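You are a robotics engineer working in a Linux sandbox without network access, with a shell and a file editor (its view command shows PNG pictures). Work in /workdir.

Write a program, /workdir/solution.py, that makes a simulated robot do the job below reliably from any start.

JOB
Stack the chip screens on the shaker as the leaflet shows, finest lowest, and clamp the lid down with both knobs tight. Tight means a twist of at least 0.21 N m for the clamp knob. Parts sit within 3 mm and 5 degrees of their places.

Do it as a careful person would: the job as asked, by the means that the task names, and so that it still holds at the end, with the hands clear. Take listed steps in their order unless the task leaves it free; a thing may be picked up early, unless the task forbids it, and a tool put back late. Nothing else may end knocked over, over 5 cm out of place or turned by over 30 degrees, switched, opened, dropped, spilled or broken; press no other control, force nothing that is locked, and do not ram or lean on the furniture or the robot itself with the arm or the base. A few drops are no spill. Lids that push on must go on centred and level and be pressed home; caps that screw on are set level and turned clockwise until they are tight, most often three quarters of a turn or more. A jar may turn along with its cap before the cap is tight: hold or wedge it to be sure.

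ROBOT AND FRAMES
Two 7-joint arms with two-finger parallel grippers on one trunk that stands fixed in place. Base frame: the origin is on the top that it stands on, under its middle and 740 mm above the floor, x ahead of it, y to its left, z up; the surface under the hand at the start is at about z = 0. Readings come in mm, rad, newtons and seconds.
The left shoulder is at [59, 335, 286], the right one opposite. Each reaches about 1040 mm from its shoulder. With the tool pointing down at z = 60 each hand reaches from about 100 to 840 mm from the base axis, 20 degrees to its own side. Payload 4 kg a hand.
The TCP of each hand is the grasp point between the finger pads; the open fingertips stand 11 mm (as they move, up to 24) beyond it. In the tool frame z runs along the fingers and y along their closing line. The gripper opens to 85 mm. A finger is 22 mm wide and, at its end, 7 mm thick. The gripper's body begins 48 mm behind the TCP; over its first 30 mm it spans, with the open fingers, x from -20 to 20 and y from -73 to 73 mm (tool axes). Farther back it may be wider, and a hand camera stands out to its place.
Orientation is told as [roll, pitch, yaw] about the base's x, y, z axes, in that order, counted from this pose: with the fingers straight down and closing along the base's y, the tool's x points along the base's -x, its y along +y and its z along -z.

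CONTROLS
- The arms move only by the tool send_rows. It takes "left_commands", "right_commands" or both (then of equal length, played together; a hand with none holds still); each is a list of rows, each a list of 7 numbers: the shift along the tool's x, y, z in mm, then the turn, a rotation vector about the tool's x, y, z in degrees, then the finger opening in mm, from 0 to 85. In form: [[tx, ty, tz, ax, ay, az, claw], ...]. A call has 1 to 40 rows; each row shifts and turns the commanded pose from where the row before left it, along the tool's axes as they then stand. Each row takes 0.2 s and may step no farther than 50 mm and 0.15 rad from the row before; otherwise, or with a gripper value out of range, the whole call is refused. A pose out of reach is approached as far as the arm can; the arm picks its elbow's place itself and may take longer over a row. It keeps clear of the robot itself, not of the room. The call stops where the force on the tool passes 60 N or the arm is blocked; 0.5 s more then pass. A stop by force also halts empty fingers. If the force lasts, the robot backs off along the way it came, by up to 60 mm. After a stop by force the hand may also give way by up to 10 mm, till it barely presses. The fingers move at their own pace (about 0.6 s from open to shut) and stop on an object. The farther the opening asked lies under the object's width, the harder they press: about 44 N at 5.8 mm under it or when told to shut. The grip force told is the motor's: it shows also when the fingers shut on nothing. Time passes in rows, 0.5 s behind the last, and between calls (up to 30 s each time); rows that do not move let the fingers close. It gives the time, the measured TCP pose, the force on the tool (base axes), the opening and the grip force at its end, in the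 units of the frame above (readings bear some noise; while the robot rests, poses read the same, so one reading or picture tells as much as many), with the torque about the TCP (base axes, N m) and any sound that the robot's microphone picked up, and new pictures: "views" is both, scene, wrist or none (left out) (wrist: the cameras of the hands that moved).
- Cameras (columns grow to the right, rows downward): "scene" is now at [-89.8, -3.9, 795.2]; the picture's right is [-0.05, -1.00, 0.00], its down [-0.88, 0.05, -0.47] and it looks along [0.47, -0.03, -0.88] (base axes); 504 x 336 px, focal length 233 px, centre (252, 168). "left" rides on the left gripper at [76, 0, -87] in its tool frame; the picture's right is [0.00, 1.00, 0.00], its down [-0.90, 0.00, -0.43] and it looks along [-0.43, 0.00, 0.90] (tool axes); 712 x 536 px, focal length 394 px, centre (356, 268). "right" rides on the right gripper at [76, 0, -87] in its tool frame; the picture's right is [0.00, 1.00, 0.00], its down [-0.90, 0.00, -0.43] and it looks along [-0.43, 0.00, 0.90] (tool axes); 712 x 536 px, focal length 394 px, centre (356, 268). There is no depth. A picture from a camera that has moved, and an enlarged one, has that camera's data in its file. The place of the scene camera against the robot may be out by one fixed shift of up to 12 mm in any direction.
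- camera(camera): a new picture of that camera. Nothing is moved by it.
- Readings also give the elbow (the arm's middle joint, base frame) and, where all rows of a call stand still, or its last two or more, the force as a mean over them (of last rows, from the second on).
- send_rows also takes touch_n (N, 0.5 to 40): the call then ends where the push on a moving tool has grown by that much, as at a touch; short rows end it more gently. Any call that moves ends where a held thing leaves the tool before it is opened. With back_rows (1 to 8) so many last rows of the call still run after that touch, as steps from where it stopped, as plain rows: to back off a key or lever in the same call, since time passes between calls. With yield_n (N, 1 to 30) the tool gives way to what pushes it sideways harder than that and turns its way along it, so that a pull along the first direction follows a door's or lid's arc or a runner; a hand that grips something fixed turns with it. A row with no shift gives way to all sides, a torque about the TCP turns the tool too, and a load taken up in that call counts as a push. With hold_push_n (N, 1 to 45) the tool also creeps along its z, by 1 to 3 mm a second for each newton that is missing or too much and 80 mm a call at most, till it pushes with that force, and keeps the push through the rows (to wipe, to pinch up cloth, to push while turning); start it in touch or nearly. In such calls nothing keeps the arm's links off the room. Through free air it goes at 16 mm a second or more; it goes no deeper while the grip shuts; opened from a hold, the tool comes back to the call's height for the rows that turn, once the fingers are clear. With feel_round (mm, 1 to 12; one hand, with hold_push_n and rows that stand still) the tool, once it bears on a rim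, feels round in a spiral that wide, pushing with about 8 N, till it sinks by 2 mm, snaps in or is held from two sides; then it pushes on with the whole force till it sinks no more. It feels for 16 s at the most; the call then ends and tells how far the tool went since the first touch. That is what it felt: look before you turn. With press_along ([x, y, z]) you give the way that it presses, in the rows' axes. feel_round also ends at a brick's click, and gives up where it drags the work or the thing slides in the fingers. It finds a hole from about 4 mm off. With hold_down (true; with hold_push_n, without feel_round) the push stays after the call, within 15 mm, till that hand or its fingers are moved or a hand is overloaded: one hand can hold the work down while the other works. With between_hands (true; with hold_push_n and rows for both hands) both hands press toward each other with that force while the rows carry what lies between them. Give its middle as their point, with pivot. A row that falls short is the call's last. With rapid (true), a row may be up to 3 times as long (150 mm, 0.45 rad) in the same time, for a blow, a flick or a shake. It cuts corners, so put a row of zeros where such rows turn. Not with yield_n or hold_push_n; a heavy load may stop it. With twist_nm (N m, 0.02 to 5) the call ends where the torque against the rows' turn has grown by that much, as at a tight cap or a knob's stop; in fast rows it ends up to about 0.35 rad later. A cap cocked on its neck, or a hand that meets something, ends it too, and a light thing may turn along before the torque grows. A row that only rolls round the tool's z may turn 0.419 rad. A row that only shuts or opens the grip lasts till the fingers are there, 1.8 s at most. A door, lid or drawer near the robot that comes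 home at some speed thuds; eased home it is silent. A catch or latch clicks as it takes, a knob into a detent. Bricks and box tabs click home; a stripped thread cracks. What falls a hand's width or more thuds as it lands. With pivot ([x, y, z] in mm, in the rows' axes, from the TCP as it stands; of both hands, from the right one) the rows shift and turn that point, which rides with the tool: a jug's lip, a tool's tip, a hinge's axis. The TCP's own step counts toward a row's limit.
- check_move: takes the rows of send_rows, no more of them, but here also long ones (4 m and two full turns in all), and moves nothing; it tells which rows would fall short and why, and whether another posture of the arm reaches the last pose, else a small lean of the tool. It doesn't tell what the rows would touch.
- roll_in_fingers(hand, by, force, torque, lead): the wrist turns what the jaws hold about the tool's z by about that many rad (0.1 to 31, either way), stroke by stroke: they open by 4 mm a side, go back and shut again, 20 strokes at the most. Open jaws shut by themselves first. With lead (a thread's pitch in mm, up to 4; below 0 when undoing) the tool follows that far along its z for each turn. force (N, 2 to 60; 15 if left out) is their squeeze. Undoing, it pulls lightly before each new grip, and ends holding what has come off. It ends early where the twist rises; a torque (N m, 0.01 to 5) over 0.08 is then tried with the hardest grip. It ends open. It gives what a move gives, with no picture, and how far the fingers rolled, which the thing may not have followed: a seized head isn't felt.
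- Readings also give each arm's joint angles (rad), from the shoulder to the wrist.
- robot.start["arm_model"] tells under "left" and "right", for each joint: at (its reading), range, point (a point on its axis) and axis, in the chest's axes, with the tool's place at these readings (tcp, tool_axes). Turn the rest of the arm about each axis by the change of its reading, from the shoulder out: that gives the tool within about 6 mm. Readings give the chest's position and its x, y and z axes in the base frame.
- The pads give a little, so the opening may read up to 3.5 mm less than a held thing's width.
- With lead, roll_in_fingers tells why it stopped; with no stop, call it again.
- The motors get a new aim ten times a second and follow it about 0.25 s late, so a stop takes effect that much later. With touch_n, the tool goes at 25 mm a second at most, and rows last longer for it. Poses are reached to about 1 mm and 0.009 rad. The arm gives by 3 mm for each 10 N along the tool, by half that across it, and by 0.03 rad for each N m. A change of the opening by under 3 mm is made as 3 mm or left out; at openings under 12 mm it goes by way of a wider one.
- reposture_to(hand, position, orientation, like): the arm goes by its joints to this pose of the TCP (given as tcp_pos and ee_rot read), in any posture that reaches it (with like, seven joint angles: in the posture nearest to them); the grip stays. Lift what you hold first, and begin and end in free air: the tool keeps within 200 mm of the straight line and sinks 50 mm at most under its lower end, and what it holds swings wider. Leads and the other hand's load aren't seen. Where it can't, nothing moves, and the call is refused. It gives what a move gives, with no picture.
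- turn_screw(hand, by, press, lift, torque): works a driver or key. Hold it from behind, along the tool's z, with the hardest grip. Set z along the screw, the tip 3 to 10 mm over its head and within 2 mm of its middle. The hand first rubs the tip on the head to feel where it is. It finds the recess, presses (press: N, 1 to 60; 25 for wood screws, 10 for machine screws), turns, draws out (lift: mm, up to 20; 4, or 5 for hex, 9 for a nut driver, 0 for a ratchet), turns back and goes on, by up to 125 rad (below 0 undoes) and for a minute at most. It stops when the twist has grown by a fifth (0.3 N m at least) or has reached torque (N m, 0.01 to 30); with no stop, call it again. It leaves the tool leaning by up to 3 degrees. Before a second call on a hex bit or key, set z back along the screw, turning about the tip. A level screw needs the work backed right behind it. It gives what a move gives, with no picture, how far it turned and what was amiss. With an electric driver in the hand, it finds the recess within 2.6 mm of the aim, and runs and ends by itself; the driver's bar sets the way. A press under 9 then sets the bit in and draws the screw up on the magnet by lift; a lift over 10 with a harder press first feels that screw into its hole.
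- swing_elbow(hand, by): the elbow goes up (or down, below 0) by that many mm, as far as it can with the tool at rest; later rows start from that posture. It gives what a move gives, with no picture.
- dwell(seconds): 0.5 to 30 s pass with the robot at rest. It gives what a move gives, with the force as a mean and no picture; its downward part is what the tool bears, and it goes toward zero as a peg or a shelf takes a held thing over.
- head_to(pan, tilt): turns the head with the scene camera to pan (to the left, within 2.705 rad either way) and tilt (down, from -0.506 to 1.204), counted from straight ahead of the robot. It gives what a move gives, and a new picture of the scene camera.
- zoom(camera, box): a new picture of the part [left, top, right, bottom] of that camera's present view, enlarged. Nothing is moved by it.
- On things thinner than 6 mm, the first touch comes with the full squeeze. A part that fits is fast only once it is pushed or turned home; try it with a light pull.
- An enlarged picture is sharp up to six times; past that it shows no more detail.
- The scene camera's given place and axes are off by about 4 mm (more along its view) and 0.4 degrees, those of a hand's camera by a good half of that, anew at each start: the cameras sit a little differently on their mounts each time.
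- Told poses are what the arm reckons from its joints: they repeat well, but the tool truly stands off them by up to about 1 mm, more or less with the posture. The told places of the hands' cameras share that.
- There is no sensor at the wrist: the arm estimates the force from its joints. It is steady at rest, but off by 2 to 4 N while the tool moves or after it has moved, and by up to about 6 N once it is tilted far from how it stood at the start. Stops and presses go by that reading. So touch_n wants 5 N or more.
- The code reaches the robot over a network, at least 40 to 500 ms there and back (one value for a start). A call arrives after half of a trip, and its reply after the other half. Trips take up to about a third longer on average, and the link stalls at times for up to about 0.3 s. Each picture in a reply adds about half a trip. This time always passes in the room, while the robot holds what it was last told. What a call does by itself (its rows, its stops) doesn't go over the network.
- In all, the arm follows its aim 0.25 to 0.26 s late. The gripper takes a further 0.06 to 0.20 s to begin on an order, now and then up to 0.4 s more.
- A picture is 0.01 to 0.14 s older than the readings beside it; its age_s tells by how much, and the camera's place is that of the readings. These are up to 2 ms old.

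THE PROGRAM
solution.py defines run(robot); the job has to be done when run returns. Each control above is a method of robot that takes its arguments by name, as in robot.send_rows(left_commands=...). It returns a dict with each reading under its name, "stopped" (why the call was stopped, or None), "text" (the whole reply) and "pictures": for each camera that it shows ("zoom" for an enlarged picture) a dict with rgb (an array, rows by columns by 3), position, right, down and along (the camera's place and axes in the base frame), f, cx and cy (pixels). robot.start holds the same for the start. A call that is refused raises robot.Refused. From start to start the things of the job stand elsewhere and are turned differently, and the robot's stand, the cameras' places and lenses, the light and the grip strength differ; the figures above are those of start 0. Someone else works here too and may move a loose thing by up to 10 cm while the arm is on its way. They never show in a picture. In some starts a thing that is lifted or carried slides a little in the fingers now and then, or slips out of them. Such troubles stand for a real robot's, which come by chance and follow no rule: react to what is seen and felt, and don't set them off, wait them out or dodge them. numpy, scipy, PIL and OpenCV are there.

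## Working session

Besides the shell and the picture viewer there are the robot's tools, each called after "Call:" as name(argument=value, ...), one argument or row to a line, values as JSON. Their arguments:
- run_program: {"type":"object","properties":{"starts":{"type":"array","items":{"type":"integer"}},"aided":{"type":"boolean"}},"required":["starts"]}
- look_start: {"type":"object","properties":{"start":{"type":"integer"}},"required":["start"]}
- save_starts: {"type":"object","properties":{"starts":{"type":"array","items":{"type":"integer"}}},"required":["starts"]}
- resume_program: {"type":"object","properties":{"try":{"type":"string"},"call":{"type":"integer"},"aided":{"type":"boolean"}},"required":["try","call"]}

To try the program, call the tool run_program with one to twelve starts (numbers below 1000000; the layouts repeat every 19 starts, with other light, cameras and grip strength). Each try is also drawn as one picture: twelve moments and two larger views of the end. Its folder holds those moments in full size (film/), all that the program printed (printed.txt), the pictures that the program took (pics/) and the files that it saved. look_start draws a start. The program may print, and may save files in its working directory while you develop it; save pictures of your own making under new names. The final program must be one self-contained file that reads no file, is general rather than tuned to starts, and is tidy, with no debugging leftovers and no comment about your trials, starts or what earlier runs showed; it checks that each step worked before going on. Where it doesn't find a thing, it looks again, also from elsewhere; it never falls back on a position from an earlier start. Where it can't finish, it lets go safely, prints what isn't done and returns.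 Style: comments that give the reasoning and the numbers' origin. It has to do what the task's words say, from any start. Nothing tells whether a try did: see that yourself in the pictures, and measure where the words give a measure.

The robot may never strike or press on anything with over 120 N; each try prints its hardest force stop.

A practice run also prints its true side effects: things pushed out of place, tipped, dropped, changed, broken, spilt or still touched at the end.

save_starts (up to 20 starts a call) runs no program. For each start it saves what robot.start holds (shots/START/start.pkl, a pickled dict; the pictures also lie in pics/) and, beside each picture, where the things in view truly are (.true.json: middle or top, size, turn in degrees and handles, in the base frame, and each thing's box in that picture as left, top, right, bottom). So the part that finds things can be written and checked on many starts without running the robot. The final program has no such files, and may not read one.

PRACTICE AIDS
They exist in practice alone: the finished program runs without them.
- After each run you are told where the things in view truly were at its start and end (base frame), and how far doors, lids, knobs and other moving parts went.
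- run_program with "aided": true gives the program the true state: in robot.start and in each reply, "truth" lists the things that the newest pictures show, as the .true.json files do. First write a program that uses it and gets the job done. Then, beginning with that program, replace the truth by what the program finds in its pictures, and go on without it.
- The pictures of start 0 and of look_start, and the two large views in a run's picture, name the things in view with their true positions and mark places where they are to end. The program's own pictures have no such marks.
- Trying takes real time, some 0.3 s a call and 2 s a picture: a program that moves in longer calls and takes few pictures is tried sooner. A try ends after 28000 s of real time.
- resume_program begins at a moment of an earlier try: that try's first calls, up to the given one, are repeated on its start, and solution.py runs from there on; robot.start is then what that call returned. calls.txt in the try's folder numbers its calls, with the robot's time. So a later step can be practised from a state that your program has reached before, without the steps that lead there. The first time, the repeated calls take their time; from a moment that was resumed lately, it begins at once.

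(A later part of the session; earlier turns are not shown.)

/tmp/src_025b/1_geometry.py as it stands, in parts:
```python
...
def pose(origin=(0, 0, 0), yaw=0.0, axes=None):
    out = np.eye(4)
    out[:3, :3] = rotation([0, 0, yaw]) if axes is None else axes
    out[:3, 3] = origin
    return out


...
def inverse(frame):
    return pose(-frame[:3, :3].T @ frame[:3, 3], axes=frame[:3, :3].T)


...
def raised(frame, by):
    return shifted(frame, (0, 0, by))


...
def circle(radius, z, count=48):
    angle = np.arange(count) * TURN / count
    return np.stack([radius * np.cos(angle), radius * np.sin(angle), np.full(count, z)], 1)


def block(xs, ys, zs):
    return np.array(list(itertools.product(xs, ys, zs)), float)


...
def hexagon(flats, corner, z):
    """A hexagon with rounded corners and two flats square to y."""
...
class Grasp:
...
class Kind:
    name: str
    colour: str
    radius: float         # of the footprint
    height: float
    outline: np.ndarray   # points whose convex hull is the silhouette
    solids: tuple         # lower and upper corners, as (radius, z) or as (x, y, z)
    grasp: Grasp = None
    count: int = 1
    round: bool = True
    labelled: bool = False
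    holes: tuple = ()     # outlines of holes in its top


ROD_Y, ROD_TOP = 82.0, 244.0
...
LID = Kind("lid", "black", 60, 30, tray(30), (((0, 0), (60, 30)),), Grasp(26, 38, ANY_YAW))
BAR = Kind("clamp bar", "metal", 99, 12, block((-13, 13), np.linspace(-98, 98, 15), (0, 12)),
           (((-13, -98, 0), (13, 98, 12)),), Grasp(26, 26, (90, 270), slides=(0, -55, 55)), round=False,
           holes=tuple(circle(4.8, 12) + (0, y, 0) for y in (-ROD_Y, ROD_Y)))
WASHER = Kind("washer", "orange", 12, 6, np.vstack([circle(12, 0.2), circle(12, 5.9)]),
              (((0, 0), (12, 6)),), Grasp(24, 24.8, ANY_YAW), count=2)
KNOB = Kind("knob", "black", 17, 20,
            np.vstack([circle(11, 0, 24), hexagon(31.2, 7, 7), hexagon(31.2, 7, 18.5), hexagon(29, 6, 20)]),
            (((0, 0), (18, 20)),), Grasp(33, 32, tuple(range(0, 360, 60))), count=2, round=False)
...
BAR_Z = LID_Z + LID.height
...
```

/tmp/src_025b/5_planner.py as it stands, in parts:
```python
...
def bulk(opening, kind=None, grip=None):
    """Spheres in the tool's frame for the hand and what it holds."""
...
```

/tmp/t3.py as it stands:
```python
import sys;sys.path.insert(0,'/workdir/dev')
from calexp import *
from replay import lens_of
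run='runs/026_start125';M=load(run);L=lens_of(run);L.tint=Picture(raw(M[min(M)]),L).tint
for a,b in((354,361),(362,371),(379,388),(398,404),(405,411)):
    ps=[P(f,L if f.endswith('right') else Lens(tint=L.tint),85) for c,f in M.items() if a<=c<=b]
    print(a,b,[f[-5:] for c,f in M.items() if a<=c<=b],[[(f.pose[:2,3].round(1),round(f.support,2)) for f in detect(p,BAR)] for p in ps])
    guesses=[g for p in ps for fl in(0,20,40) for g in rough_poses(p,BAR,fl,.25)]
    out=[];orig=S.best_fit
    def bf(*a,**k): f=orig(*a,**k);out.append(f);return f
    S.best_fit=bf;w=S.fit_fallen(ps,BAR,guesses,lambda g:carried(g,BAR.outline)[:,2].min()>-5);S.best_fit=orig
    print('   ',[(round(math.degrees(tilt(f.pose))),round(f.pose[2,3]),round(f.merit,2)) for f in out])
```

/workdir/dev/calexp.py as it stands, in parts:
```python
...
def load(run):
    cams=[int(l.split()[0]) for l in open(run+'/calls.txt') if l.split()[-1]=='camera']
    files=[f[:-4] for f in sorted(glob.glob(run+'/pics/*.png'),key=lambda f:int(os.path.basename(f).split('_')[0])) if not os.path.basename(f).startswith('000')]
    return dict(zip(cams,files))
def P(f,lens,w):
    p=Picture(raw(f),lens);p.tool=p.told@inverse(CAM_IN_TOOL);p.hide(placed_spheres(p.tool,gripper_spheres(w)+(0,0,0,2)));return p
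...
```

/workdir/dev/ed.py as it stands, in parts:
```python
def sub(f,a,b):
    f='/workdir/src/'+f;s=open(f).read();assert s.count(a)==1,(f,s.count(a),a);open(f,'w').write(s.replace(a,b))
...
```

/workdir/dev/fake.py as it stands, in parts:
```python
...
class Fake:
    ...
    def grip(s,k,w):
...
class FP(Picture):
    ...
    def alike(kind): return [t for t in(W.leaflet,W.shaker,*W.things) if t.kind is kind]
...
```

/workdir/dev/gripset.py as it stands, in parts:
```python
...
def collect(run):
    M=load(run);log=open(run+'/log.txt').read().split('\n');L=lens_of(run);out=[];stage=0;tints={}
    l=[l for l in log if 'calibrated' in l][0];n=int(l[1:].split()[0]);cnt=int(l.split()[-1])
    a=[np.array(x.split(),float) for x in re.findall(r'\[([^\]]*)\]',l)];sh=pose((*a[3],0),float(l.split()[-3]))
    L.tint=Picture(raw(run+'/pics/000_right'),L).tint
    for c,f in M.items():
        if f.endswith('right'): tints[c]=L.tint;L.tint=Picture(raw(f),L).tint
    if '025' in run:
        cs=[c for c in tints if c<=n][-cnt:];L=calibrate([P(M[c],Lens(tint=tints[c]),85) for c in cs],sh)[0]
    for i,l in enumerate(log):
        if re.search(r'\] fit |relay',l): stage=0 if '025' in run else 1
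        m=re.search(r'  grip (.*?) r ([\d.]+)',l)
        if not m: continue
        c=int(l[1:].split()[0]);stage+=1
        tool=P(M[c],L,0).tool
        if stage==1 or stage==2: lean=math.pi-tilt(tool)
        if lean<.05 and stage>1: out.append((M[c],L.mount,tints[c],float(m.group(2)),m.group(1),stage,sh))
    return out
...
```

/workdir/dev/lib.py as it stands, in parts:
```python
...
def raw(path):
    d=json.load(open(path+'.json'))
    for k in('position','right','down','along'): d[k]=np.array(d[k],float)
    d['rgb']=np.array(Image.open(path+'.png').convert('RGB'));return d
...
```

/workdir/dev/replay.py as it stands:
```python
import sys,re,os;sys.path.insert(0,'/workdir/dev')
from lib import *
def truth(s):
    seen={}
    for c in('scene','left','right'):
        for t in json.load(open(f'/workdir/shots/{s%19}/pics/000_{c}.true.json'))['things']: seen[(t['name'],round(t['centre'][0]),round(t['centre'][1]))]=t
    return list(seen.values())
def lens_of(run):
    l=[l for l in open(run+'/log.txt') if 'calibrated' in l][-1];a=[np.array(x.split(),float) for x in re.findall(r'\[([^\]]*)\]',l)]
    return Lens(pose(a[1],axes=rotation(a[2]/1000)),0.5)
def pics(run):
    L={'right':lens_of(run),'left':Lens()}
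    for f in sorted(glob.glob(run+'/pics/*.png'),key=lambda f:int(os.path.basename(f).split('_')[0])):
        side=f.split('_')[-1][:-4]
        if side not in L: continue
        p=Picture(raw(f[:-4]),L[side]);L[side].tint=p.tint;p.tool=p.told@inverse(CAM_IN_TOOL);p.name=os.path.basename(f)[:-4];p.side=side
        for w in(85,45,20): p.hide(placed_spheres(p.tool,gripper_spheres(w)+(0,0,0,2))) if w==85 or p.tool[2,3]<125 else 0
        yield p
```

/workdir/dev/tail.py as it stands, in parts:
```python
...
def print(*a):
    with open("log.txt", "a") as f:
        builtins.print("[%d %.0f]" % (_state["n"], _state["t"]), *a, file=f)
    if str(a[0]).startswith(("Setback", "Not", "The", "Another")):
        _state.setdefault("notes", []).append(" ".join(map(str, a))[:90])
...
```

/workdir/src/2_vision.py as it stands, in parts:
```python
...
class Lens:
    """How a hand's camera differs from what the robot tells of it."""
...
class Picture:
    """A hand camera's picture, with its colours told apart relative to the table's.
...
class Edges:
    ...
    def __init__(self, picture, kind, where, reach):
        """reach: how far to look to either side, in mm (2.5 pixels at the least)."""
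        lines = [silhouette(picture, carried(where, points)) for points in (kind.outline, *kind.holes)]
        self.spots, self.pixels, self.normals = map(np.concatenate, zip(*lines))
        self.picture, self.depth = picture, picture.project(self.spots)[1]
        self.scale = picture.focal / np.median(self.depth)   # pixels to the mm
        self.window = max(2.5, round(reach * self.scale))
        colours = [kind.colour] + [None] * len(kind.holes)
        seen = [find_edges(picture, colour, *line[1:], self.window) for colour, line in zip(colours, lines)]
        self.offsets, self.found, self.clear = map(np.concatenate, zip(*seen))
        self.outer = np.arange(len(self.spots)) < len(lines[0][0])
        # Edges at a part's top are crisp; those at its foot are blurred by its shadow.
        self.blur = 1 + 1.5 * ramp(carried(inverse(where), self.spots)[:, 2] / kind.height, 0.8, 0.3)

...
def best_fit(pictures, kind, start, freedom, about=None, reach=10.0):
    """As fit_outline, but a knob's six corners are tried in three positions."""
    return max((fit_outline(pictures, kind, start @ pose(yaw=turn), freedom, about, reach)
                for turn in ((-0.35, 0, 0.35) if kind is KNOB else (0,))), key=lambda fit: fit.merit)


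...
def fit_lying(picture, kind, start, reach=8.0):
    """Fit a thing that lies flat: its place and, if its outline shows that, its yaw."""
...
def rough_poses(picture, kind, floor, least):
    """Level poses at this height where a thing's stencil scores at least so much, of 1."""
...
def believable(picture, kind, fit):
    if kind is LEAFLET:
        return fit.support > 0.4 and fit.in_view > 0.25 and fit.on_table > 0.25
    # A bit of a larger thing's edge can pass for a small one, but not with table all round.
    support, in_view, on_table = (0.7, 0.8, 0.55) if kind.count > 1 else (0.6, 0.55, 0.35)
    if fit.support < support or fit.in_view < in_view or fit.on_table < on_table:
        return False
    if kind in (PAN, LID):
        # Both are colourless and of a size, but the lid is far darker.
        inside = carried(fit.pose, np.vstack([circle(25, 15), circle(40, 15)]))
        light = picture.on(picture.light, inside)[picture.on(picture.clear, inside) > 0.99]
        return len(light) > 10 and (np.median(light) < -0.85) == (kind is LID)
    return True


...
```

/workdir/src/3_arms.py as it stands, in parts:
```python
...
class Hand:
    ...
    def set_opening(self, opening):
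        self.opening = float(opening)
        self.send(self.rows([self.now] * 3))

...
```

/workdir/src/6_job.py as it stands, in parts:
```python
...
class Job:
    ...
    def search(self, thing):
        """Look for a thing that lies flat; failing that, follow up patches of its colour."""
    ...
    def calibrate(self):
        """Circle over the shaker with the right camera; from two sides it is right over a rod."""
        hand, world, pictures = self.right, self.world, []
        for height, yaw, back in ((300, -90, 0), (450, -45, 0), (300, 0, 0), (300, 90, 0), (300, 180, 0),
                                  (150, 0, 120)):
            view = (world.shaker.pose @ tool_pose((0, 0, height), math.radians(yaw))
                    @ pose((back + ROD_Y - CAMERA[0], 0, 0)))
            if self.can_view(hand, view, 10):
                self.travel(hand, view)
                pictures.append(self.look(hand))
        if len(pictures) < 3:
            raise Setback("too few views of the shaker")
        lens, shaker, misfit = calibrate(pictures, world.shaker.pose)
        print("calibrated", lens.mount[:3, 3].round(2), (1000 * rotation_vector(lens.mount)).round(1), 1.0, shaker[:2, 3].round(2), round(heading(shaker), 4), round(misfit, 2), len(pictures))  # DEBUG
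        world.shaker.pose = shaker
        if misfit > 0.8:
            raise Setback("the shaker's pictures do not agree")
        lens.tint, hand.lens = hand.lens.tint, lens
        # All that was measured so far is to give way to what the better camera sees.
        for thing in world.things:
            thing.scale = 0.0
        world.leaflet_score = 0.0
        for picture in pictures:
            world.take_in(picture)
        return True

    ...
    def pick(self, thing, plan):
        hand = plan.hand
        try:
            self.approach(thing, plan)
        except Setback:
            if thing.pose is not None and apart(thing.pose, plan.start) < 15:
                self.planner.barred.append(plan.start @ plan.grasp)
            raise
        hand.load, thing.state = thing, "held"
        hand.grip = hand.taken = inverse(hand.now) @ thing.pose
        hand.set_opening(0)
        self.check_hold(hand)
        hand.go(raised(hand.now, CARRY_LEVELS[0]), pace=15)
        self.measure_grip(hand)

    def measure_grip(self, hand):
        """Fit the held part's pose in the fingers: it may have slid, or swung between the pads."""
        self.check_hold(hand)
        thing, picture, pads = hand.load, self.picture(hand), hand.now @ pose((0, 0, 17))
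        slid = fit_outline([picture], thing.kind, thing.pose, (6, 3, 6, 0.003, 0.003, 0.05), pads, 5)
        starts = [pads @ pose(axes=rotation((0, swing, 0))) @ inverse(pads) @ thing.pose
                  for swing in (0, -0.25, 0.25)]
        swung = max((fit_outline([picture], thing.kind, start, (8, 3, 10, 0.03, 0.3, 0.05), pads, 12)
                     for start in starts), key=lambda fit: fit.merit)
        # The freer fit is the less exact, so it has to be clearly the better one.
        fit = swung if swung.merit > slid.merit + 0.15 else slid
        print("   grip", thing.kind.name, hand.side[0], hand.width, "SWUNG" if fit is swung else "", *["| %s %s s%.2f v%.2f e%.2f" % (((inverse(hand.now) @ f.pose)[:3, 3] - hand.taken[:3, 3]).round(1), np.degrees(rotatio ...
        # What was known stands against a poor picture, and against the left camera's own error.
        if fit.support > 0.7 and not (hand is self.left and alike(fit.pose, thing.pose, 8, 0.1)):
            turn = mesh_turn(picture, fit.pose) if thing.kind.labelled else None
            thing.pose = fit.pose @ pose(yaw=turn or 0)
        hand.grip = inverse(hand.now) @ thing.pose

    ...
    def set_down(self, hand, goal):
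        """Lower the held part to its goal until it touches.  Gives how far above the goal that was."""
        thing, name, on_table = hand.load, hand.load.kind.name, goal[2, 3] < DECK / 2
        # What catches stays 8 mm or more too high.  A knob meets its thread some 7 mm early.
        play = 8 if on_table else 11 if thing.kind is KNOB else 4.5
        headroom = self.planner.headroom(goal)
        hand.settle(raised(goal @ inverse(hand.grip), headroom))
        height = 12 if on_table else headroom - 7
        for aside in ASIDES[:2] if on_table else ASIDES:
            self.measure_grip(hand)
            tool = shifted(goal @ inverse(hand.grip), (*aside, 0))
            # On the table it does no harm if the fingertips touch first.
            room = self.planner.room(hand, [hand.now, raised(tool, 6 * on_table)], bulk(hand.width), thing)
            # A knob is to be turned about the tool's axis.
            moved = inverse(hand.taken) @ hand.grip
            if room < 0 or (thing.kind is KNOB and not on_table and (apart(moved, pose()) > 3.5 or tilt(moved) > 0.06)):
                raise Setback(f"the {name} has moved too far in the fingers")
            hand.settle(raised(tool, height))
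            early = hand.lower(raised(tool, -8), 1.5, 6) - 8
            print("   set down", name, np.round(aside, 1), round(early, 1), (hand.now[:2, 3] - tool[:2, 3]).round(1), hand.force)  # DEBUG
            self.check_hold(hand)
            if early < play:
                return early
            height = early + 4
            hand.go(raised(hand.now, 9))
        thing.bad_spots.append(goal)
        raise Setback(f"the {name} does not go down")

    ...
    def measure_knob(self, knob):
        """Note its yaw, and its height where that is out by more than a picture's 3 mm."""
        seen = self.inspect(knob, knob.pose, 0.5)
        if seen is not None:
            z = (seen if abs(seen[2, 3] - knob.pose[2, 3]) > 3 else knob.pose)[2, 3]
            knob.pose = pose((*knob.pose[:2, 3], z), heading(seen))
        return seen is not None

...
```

```bash
cd /workdir; cp -r src /tmp/src_026; cat > /tmp/e1.py <<'E'
import sys;sys.path.insert(0,'/workdir/dev')
from ed import *
sub('1_geometry.py','''    holes: tuple = ()     # outlines of holes in its top
''','''    edges: tuple = ()     # outlines to fit instead of the silhouette: a face, then its holes
''')
sub('1_geometry.py','''BAR = Kind("clamp bar", "metal", 99, 12, block((-13, 13), np.linspace(-98, 98, 15), (0, 12)),
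           (((-13, -98, 0), (13, 98, 12)),), Grasp(26, 26, (90, 270), slides=(0, -55, 55)), round=False,
           holes=tuple(circle(4.8, 12) + (0, y, 0) for y in (-ROD_Y, ROD_Y)))
''','''# The bar's sides mirror the table, so only its top shows as metal.
BAR = Kind("clamp bar", "metal", 99, 12, block((-13, 13), np.linspace(-98, 98, 15), (0, 12)),
           (((-13, -98, 0), (13, 98, 12)),), Grasp(26, 26, (90, 270), slides=(0, -55, 55)), round=False,
           edges=(block((-13, 13), np.linspace(-98, 98, 15), [12]),
                  *(circle(4.8, 12) + (0, y, 0) for y in (-ROD_Y, ROD_Y))))
''')
sub('1_geometry.py','hexagon(31.2, 7, 7), hexagon(31.2, 7, 18.5), hexagon(29, 6, 20)','hexagon(30.6, 8, 7), hexagon(30.6, 8, 18.5), hexagon(28.4, 7, 20)')
sub('2_vision.py','for points in (kind.outline, *kind.holes)]','for points in kind.edges or [kind.outline]]')
sub('2_vision.py','[None] * len(kind.holes)','[None] * (len(lines) - 1)')
E
python3 /tmp/e1.py; grep -n "holes" src/*.py dev/*.py | cut -c1-150; python3 /tmp/t3.py | cut -c1-330 | sed 's/np.float64//g'
cat > /tmp/t5.py <<'E'
import sys;sys.path.insert(0,'/workdir/dev')
from calexp import *
from replay import lens_of
import dataclasses
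OLD=dataclasses.replace(BAR,edges=(BAR.outline,*BAR.edges[1:]))
for run in sorted(glob.glob('runs/026_*')):
    M=load(run);L=lens_of(run);log=open(run+'/log.txt').read().split('\n');L.tint=Picture(raw(run+'/pics/000_right'),L).tint
    l=[l for l in log if 'calibrated' in l][0]
    a=[np.array(x.split(),float) for x in re.findall(r'\[([^\]]*)\]',l)];sh=pose((*a[3],0),float(l.split()[-3]))
    l=[l for l in log if '] fit clamp' in l][-1];n=int(l[1:].split()[0])
    xy=np.array(re.findall(r'\[([^\]]*)\]',l)[1].split(),float);yaw=math.radians(float(l.split(']')[2].split()[0]))
    ins=int([l for l in log if 'inspect clamp' in l][-1][1:].split()[0])
    cs=[c for c in M if c>n][:2];out=[]
    for c in cs:
        p=P(M[c],L,46)
        out+=['%s s%.2f e%.2f'%((f.pose[:2,3]-xy).round(1),f.support,f.error) for f in (fit_lying(p,k,pose((*xy,0),yaw)) for k in(OLD,BAR))]
    p=P(M[ins],L,46);g=sh@pose((0,0,BAR_Z))
    out+=['%s s%.2f e%.2f'%((f.pose[:3,3]-g[:3,3]).round(1),f.support,f.error) for f in (best_fit([p],k,g,(4,4,6,.03,.03,.3),reach=5) for k in(OLD,BAR))]
    print(run[-3:],' | '.join(out))
E
python3 /tmp/t5.py
```

```text
src/1_geometry.py:183:    edges: tuple = ()     # outlines to fit instead of the silhouette: a face, then its holes
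src/6_job.py:10:# The holes leave some 0.7 mm round the rods, so a part that catches is tried on a 1 mm grid.
354 361 ['right', 'right', 'right'] [[(array([351.4, 200.3]), (1.0))], [(array([351.5, 200.8]), (1.0))], [(array([351.3, 200.4]), (1.0))]]
    [(1, 0, (0.93)), (1, 0, (0.93)), (1, 0, (0.93)), (1, 0, (0.93)), (1, 0, (0.93)), (1, 0, (0.93)), (1, 0, (0.93)), (1, 0, (0.93)), (1, 0, (0.93)), (1, 0, (0.93)), (1, 0, (0.63)), (1, 0, (0.45)), (1, 0, np.flo
362 371 ['right', 'right', 'right'] [[(array([351.7, 200.4]), (1.0))], [(array([351.5, 200.8]), (0.99)), (array([351.4, 180.3]), (0.72))], [(array([351.5, 200.4]), (0.98)), (array([351., 138.]), (0.61))]]
    [(1, 0, (0.92)), (1, 0, (0.92)), (1, 0, (0.92)), (1, 0, (0.92)), (1, 0, (0.92)), (1, 0, (0.64)), (1, 0, (0.64)), (1, 0, (0.64)), (1, 0, (0.5)), (1, 0, (0.51)), (1, 0, (0.92)), (1, 0, (0.92)), (1, 0, np.floa
379 388 ['right', 'right', 'right'] [[(array([351.7, 200.3]), (0.99))], [(array([351.1, 200.7]), (1.0))], [(array([351.6, 200.5]), (0.98)), (array([351.1, 138. ]), (0.62))]]
    [(1, -1, (0.93)), (1, -1, (0.93)), (1, -1, (0.92)), (1, -1, (0.92)), (1, -1, (0.92)), (1, -1, (0.68)), (1, -1, (0.68)), (1, -1, (0.53)), (1, -1, (0.67)), (1, -1, (0.54)), (1, -1, (0.4)), (1, -1, (0.51)), (1
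398 404 ['right', 'right', 'right'] [[(array([351.4, 200.5]), (0.99))], [(array([351.5, 200.5]), (1.0)), (array([351.3, 180.1]), (0.73))], [(array([351.4, 200.6]), (0.99)), (array([351.1, 138. ]), (0.61))]]
    [(1, 0, (0.93)), (1, 0, (0.93)), (1, 0, (0.93)), (1, 0, (0.93)), (1, 0, (0.93)), (1, 0, (0.53)), (1, 0, (0.53)), (1, 0, (0.53)), (2, 0, (0.67)), (1, 0, (0.68)), (2, 0, (0.48)), (2, 0, (0.5)), (1, 0, np.floa
405 411 ['right', 'right', 'right'] [[(array([351.3, 200.5]), (1.0))], [(array([351.3, 200.5]), (1.0))], [(array([351.3, 200.4]), (1.0))]]
    [(1, 0, (0.93)), (1, 0, (0.93)), (1, 0, (0.93)), (1, 0, (0.93)), (1, 0, (0.93)), (1, 0, (0.38)), (1, 0, (0.37)), (1, 0, (0.45)), (1, 0, (0.37)), (1, 0, (0.39)), (1, 0, (0.93)), (1, 0, (0.93)), (1, 0, np.flo
123 [ 0.8 -1.1] s0.97 e0.18 | [ 0.8 -1.1] s0.97 e0.18 | [ 0.8 -0.9] s0.95 e0.20 | [ 0.8 -0.9] s0.95 e0.20 | [ 0.2 -0.7 -2.1] s0.92 e0.20 | [ 0.2 -0.7 -2.1] s0.92 e0.20
124 [ 2.6 -2. ] s1.00 e0.30 | [ 2.6 -2. ] s1.00 e0.30 | [ 2.6 -2. ] s0.89 e0.25 | [ 2.6 -2. ] s0.89 e0.25 | [-0.3  0.1 -1.5] s0.80 e0.16 | [-0.3  0.1 -1.5] s0.80 e0.16
125 [-0.3 -0.1] s1.00 e0.18 | [-0.3 -0.1] s1.00 e0.18 | [0.  0.3] s0.97 e0.19 | [0.  0.3] s0.97 e0.19 | [ 1.2 -1.2 -1.4] s0.84 e0.21 | [ 1.2 -1.2 -1.4] s0.84 e0.21
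126 [-0.7  0.3] s1.00 e0.21 | [-0.7  0.3] s1.00 e0.21 | [-0.8  0.4] s0.96 e0.20 | [-0.8  0.4] s0.96 e0.20 | [ 0.4 -1.4 -0.5] s0.91 e0.24 | [ 0.4 -1.4 -0.5] s0.91 e0.24
127 [0.3 1.1] s0.98 e0.23 | [0.3 1.1] s0.98 e0.23 | [0.4 1.3] s0.95 e0.23 | [0.4 1.3] s0.95 e0.23 | [-0.   0.6 -2.6] s0.88 e0.17 | [-0.   0.6 -2.6] s0.88 e0.17
128 [-0.6  0.5] s1.00 e0.15 | [-0.6  0.5] s1.00 e0.15 | [-0.7  0.5] s1.00 e0.20 | [-0.7  0.5] s1.00 e0.20 | [-0.4 -0.6  0.7] s0.91 e0.25 | [-0.4 -0.6  0.7] s0.91 e0.25
129 [-0.1  0.3] s0.98 e0.23 | [-0.1  0.3] s0.98 e0.23 | [-0.4 -0.3] s0.96 e0.24 | [-0.4 -0.3] s0.96 e0.24 | [ 0.1 -1.2 -1.2] s0.81 e0.21 | [ 0.1 -1.2 -1.2] s0.81 e0.21
130 [-2.4 -0.1] s0.97 e0.22 | [-2.4 -0.1] s0.97 e0.22 | [-2.4  0.1] s0.95 e0.14 | [-2.4  0.1] s0.95 e0.14 | [-0.1 -1.1 -2.3] s0.90 e0.20 | [-0.1 -1.1 -2.3] s0.90 e0.20
131 [ 0.3 -0.4] s1.00 e0.19 | [ 0.3 -0.4] s1.00 e0.19 | [ 0.3 -0.3] s0.98 e0.21 | [ 0.3 -0.3] s0.98 e0.21 | [-0.2  1.3  0. ] s0.87 e0.18 | [-0.2  1.3  0. ] s0.87 e0.18
132 [ 0.2 -0. ] s1.00 e0.16 | [ 0.2 -0. ] s1.00 e0.16 | [ 0.3 -0.1] s1.00 e0.17 | [ 0.3 -0.1] s1.00 e0.17 | [ 0.7 -0.5 -0.4] s0.80 e0.18 | [ 0.7 -0.5 -0.4] s0.80 e0.18
```

```bash
cd /workdir; cat > /tmp/t6.py <<'E'
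import sys;sys.path.insert(0,'/workdir/dev')
from calexp import *
from replay import lens_of
for run in sorted(glob.glob('runs/02[56]_*')):
    M=load(run);log=open(run+'/log.txt').read().split('\n');L=Lens();L.tint=Picture(raw(run+'/pics/000_right'),L).tint
    l=[l for l in log if '] found' in l][0];n=int(l[1:].split()[0])
    xy=np.array(re.search(r"'clamp bar', ([-\d.]+), ([-\d.]+)",l).groups(),float);out=[]
    for c,f in [(0,run+'/pics/000_right'),(0,run+'/pics/000_left')]+[(c,f) for c,f in M.items() if c<=n+2]:
        p=P(f,L if f.endswith('right') else Lens(),85)
        for g in rough_poses(p,BAR,0,.38):
            fit=fit_lying(p,BAR,g)
            if fit.support>.5 and fit.in_view>.55 and fit.on_table>.35: out.append('%.2f%s'%(fit.support,'' if math.dist(fit.pose[:2,3],xy)<10 else '(X%.0f)'%math.dist(fit.pose[:2,3],xy)))
    print(run[-3:],*out)
E
python3 /tmp/t6.py
```

```text
112 0.52(X397) 1.00 0.60(X74) 0.56(X73) 1.00 0.54(X58) 1.00 0.59(X77) 1.00 0.58(X76) 0.51(X63) 1.00 0.58(X62) 0.56(X366)
113 0.89 1.00 1.00 1.00 0.50(X66) 0.54(X359) 1.00 0.70(X59) 0.74(X63) 1.00 0.51(X57)
114 0.59(X179) 1.00 0.57(X42) 1.00 0.55(X66) 0.57(X63) 1.00 0.59(X49) 1.00 0.59(X59) 1.00 0.57(X52)
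115 1.00 1.00 1.00 0.68(X55) 0.75(X15) 0.72(X50) 1.00 0.73(X58)
116 1.00 0.67(X19) 1.00 1.00 0.52(X55) 1.00 0.51(X278) 1.00 0.53(X61) 1.00 0.56(X56) 0.76(X287) 0.70(X297) 1.00 0.52(X62) 0.69(X57)
117 1.00 1.00 0.78(X53) 0.76(X407) 0.70(X402) 0.75(X12)
118 0.76(X15) 1.00 0.52(X65) 1.00 0.73(X57) 1.00 0.52(X64) 0.60(X56) 1.00 1.00 0.53(X61)
119 1.00 1.00 0.53(X296) 0.71(X458) 0.68(X451) 0.52(X81) 0.98
121 0.50(X526) 0.51(X443) 1.00 0.76(X51) 1.00
122 0.51(X339) 1.00 0.54(X361) 0.50(X375) 1.00 0.63(X58) 1.00 0.72(X337) 0.66(X374)
123 0.55(X286) 1.00 0.53(X58) 1.00 0.50(X69) 0.95 0.71(X287) 0.67(X277) 1.00 0.52(X62)
124 1.00 1.00 0.51(X65) 0.73(X54) 1.00 0.71(X436) 0.66(X456) 1.00 0.50(X66) 0.59(X55) 0.59(X486)
125 1.00 0.55(X261) 0.72(X349) 1.00 0.66(X324) 1.00
126 1.00 1.00 0.51(X60) 0.51(X363) 1.00 0.80(X60) 0.52(X66) 1.00
127 1.00 1.00 0.73(X52) 0.52(X64) 1.00 0.65(X338) 0.68(X344) 0.56(X55) 1.00 0.76(X62) 1.00 1.00
128 1.00 1.00 0.76(X56) 0.99 0.72(X381) 0.66(X407) 0.50(X83) 1.00 0.54(X55)
129 1.00 0.51(X56) 1.00 0.56(X58) 1.00 0.74(X355) 0.66(X383) 0.99 0.54(X68)
130 1.00 0.51(X384) 1.00 0.54(X63) 0.61(X57) 1.00 0.50(X59) 0.51(X61) 1.00 0.50(X58)
131 0.98 0.56(X56) 0.51(X355) 1.00 0.58(X80) 1.00 0.61(X80) 0.59(X79) 1.00 0.52(X63) 1.00 0.73(X354) 0.67(X379) 0.53(X65) 1.00 0.55(X80) 1.00 0.57(X62)
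132 0.74 0.98 1.00 0.59(X30) 0.68(X20) 1.00 0.53(X625) 0.53(X363) 0.99 0.53(X59) 0.56(X408)
```

```bash
cd /workdir; cat > /tmp/e2.py <<'E'
import sys;sys.path.insert(0,'/workdir/dev')
from ed import *
sub('2_vision.py','''    support, in_view, on_table = (0.7, 0.8, 0.55) if kind.count > 1 else (0.6, 0.55, 0.35)
    if fit.support < support or''','''    support, in_view, on_table = (0.7, 0.8, 0.55) if kind.count > 1 else (0.6, 0.55, 0.35)
    if kind is BAR:   # any strip agrees with its long sides, which are three quarters of its edges
        support = 0.82
    if fit.support < support or''')
sub('6_job.py','''        hand.grip = hand.taken = inverse(hand.now) @ thing.pose
        hand.set_opening(0)
''','''        hand.grip = hand.taken = inverse(hand.now) @ thing.pose
        # Shutting centres the part along the closing line, more exactly than a picture can tell.
        hand.grip[1, 3] = inverse(plan.grasp)[1, 3]
        hand.set_opening(0)
''')
sub('6_job.py','(6, 3, 6, 0.003, 0.003, 0.05), pads, 5)','(6, 0.3, 6, 0.003, 0.003, 0.05), pads, 5)')
sub('6_job.py','''        # What was known stands against a poor picture, and against the left camera's own error.
        if fit.support > 0.7 and not (hand is self.left and alike(fit.pose, thing.pose, 8, 0.1)):
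''','''        # What was known stands against a poor picture, against a fit that has the part slide
        # upward, and against the left camera's own error.
        sunk = (inverse(pads) @ fit.pose @ inverse(hand.now @ hand.taken) @ pads)[2, 3]
        if fit.support > 0.7 and sunk > -2.5 and not (hand is self.left and alike(fit.pose, thing.pose, 8, 0.1)):
''')
sub('6_job.py','''            # On the table it does no harm if the fingertips touch first.
            room = self.planner.room(hand, [hand.now, raised(tool, 6 * on_table)], bulk(hand.width), thing)
''','''            # It does no harm if the fingertips touch first, within the last few millimetres.
            room = self.planner.room(hand, [hand.now, raised(tool, min(play, 6))], bulk(hand.width), thing)
''')
sub('6_job.py','''        for height, yaw, back in ((300, -90, 0), (450, -45, 0), (300, 0, 0), (300, 90, 0), (300, 180, 0),
                                  (150, 0, 120)):''','''        for height, yaw, back in ((300, -90, 0), (300, 0, 0), (450, 45, 170), (300, 90, 0), (300, 180, 0),
                                  (150, 0, 120)):''')
E
python3 /tmp/e2.py; ./build.sh dev/tail.py; cat dev/many.sh; sed -n 1,60p dev/fake.py | cut -c1-200
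```

```text
2078 solution.py
#!/bin/bash
# many.sh seeds...: run the stand-in on two processors
export OMP_NUM_THREADS=1 OPENBLAS_NUM_THREADS=1 OPENCV_FOR_THREADS_NUM=1
printf '%s\n' "$@" | xargs -P2 -n1 timeout 400 python3 /workdir/dev/fake.py 2>&1 | sort -n -s -k1,1 | cut -c1-260
"""Offline stand-in: kinematics by Chain, sight by truth.  python3 dev/fake.py [-v] seeds..."""
import sys;sys.path.insert(0,'/workdir/dev')
from replay import *
import io,contextlib,traceback,random
SH=[(415,-35),(415,-185),(415,-85),(415,15),(415,15),(415,15),(415,-285),(415,-185),(365,-335),(365,65),(415,-85),(415,-85),(415,-85),(415,-185),(415,65),(365,-85),(415,-285),(415,-385),(415,-85)]
NAME={'catch pan':PAN,'screen lid':LID,'nylon washer':WASHER,'clamp knob':KNOB,'clamp bar':BAR,**{k.name:k for k in SCREENS}}
def free(W,kind,p,skip,m=4):
    sx,sy=W.shaker.pose[:2,3]
    return 40<p[0,3]<sx+328-kind.radius and sy-600+kind.radius*.6<p[1,3] and W.clearance(placed_spheres(p,np.column_stack([(pts:=np.vstack([kind.outline,kind.outline*(.5,.5,1),[(0,0,kind.height)]])),n
def layout(seed):
    s=seed%19;rng=np.random.default_rng(seed);W=World();sx,sy=SH[s]
    W.shaker.pose=pose((sx,sy,0));W.leaflet.pose=pose((sx+124,sy-200,0));W.far,W.left,W.right=sx+328,sy+975,-2000
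    for t in truth(s):
        if t['name'].startswith('lea'): W.leaflet.pose=pose((t['centre'][0]-95,t['centre'][1],0),math.radians(t['yaw']+90))
        if t['name'] in NAME:
            th=next((x for x in W.things if x.kind is NAME[t['name']] and x.pose is None),None)
            if th: th.pose=pose((*t['centre'][:2],0),math.radians(t['yaw']+(90 if th.kind.labelled or th.kind is BAR else 0)))
    for th in W.things:
        while th.pose is None:
            p=pose((rng.uniform(80,560),sy+rng.uniform(-400,400),0),rng.uniform(-3,3))
            if free(W,th.kind,p,th,20): th.pose=p
    if seed>=19:
        for th in W.things:
            if th.kind.labelled or th.kind is KNOB: th.pose=pose(th.pose[:3,3],rng.uniform(-3.14,3.14))
        for k in rng.choice(len(W.things),3 if seed<1000 else 11,replace=False): nudge(W,W.things[k],rng)
    return W,rng
def nudge(W,th,rng):
    for _ in range(50):
        a,d=rng.uniform(0,TURN),rng.uniform(30,100)
        p=shifted(th.pose,(d*math.cos(a),d*math.sin(a),0))@pose(yaw=rng.uniform(-.5,.5))
        if free(W,th.kind,p,th,10): th.pose=p;return
class Refused(Exception): pass
class Keep(dict):
    def clear(s): pass
class Fake:
    Refused=Refused
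    def __init__(s,seed):
        s.W,s.rng=layout(seed);s.start=pickle.load(open(f'/workdir/shots/{seed%19}/start.pkl','rb'));s.start['pictures']={}
        s.ch={k:Chain(s.start,k) for k in('left','right')};s.q={k:np.array(s.start[k+'_joint angles']) for k in s.ch}
        s.w={k:85. for k in s.ch};s.held={k:None for k in s.ch};s.t=0;s.n=0;s.warn=[];s.turns={};s.picks=0;s.repos=0;s.shots=0;s.least=99
        s.slip=float(os.environ.get('SLIP',0));s.nudge=float(os.environ.get('NUDGE',0))
    def tool(s,k): return s.ch[k].forward(s.q[k])[0]
    def reply(s,stopped=None,**x):
        r={'stopped':stopped,'t':s.t,'text':'',**x};s.n+=1
        for k in s.ch:
            T=s.tool(k);r.update({k+'_tcp_pos':T[:3,3].tolist(),k+'_ee_rot':Rotation.from_matrix(T[:3,:3]@TOOL_DOWN).as_euler('xyz').tolist(),k+'_joint angles':s.q[k].tolist(),k+'_gripper_width':s.w[k
        return r
    def twist(s,k):
        th=s.held[k] and s.held[k][0]
        if th and th.kind is KNOB and 200<th.pose[2,3]<KNOB_Z-1.2: s.turns[th]=True;return .5
        return 0
    def arm(s,k,q=None):
        q=s.q[k] if q is None else q;T=s.ch[k].forward(q)[0]
        return np.vstack([s.ch[k].link_spheres(q),placed_spheres(T,bulk(s.w[k]))])
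    def check(s,k):
        sp=s.arm(k);T=s.tool(k);o=s.arm('left' if k=='right' else 'right')
        near=min(s.W.standing()[2:],key=lambda t:math.dist(t.pose[:3,3],T[:3,3]))
        g=s.W.clearance(sp,near if math.dist(near.pose[:3,3],T[:3,3])<95 and not s.held[k] else None);s.least=min(s.least,g)
        if g<0: s.warn.append(f'hit {k} {g:.0f} at {T[:3,3].round()} n{s.n}')
        g=(cdist(sp[:,:3],o[:,:3])-sp[:,3:]-o[:,3]).min()
```

```bash
cd /workdir; time dev/many.sh $(seq 0 18)
```

```text
Still running in the background as job /tmp/bash_jobs.1000/3abe84099098 (pid 11648).
```

```bash
cat /tmp/bash_jobs.1000/3abe84099098/std*
```

```text
real	18m18.596s
user	35m26.743s
sys	0m13.342s
0 OK t1279 cpu85 picks26 rep4 pics112 gap2 0  
1 OK t1324 cpu104 picks28 rep1 pics121 gap2 0  
2 OK t1252 cpu83 picks26 rep3 pics109 gap2 0  
3 OK t1320 cpu71 picks28 rep1 pics121 gap2 0  
4 OK t1280 cpu109 picks27 rep4 pics115 gap1 1 ['Setback: the right arm cannot take the lid that way'] 
5 OK t1291 cpu88 picks27 rep3 pics115 gap2 0  
6 OK t1288 cpu137 picks26 rep5 pics113 gap2 0  
7 OK t1292 cpu149 picks27 rep5 pics120 gap1 0  
8 OK t1356 cpu183 picks28 rep6 pics122 gap2 0  
9 OK t1371 cpu112 picks28 rep5 pics124 gap2 0  
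10 OK t1285 cpu98 picks27 rep4 pics116 gap2 0  
11 OK t1164 cpu75 picks24 rep1 pics98 gap2 0  
12 OK t1320 cpu98 picks27 rep5 pics114 gap2 0  ['short right [365. -56. 178.] [ 0.2  0.5 -0.7  1.8  0.4  0.9  3. ] n30']
13 OK t1214 cpu92 picks25 rep3 pics104 gap2 1 ['Setback: the right arm cannot take the green screen that way'] 
14 OK t1246 cpu100 picks26 rep9 pics109 gap2 0  
15 OK t1272 cpu158 picks26 rep7 pics109 gap2 1 ['Another view is needed: no way for the right hand'] 
16 OK t1303 cpu146 picks27 rep6 pics116 gap1 0  
17 OK t1246 cpu141 picks26 rep3 pics111 gap2 0  
18 OK t1302 cpu90 picks28 rep3 pics120 gap2 0  
```

```bash
cd /workdir; cat > /tmp/e3.py <<'E'
import sys;sys.path.insert(0,'/workdir/dev')
from ed import *
sub('6_job.py','''"""Note its yaw, and its height where that is out by more than a picture's 3 mm."""''','''"""Note its yaw, and its height if that differs by over the 3 mm that one picture may err by."""''')
E
python3 /tmp/e3.py; ./build.sh dev/tail.py
```

```text
2078 solution.py
```

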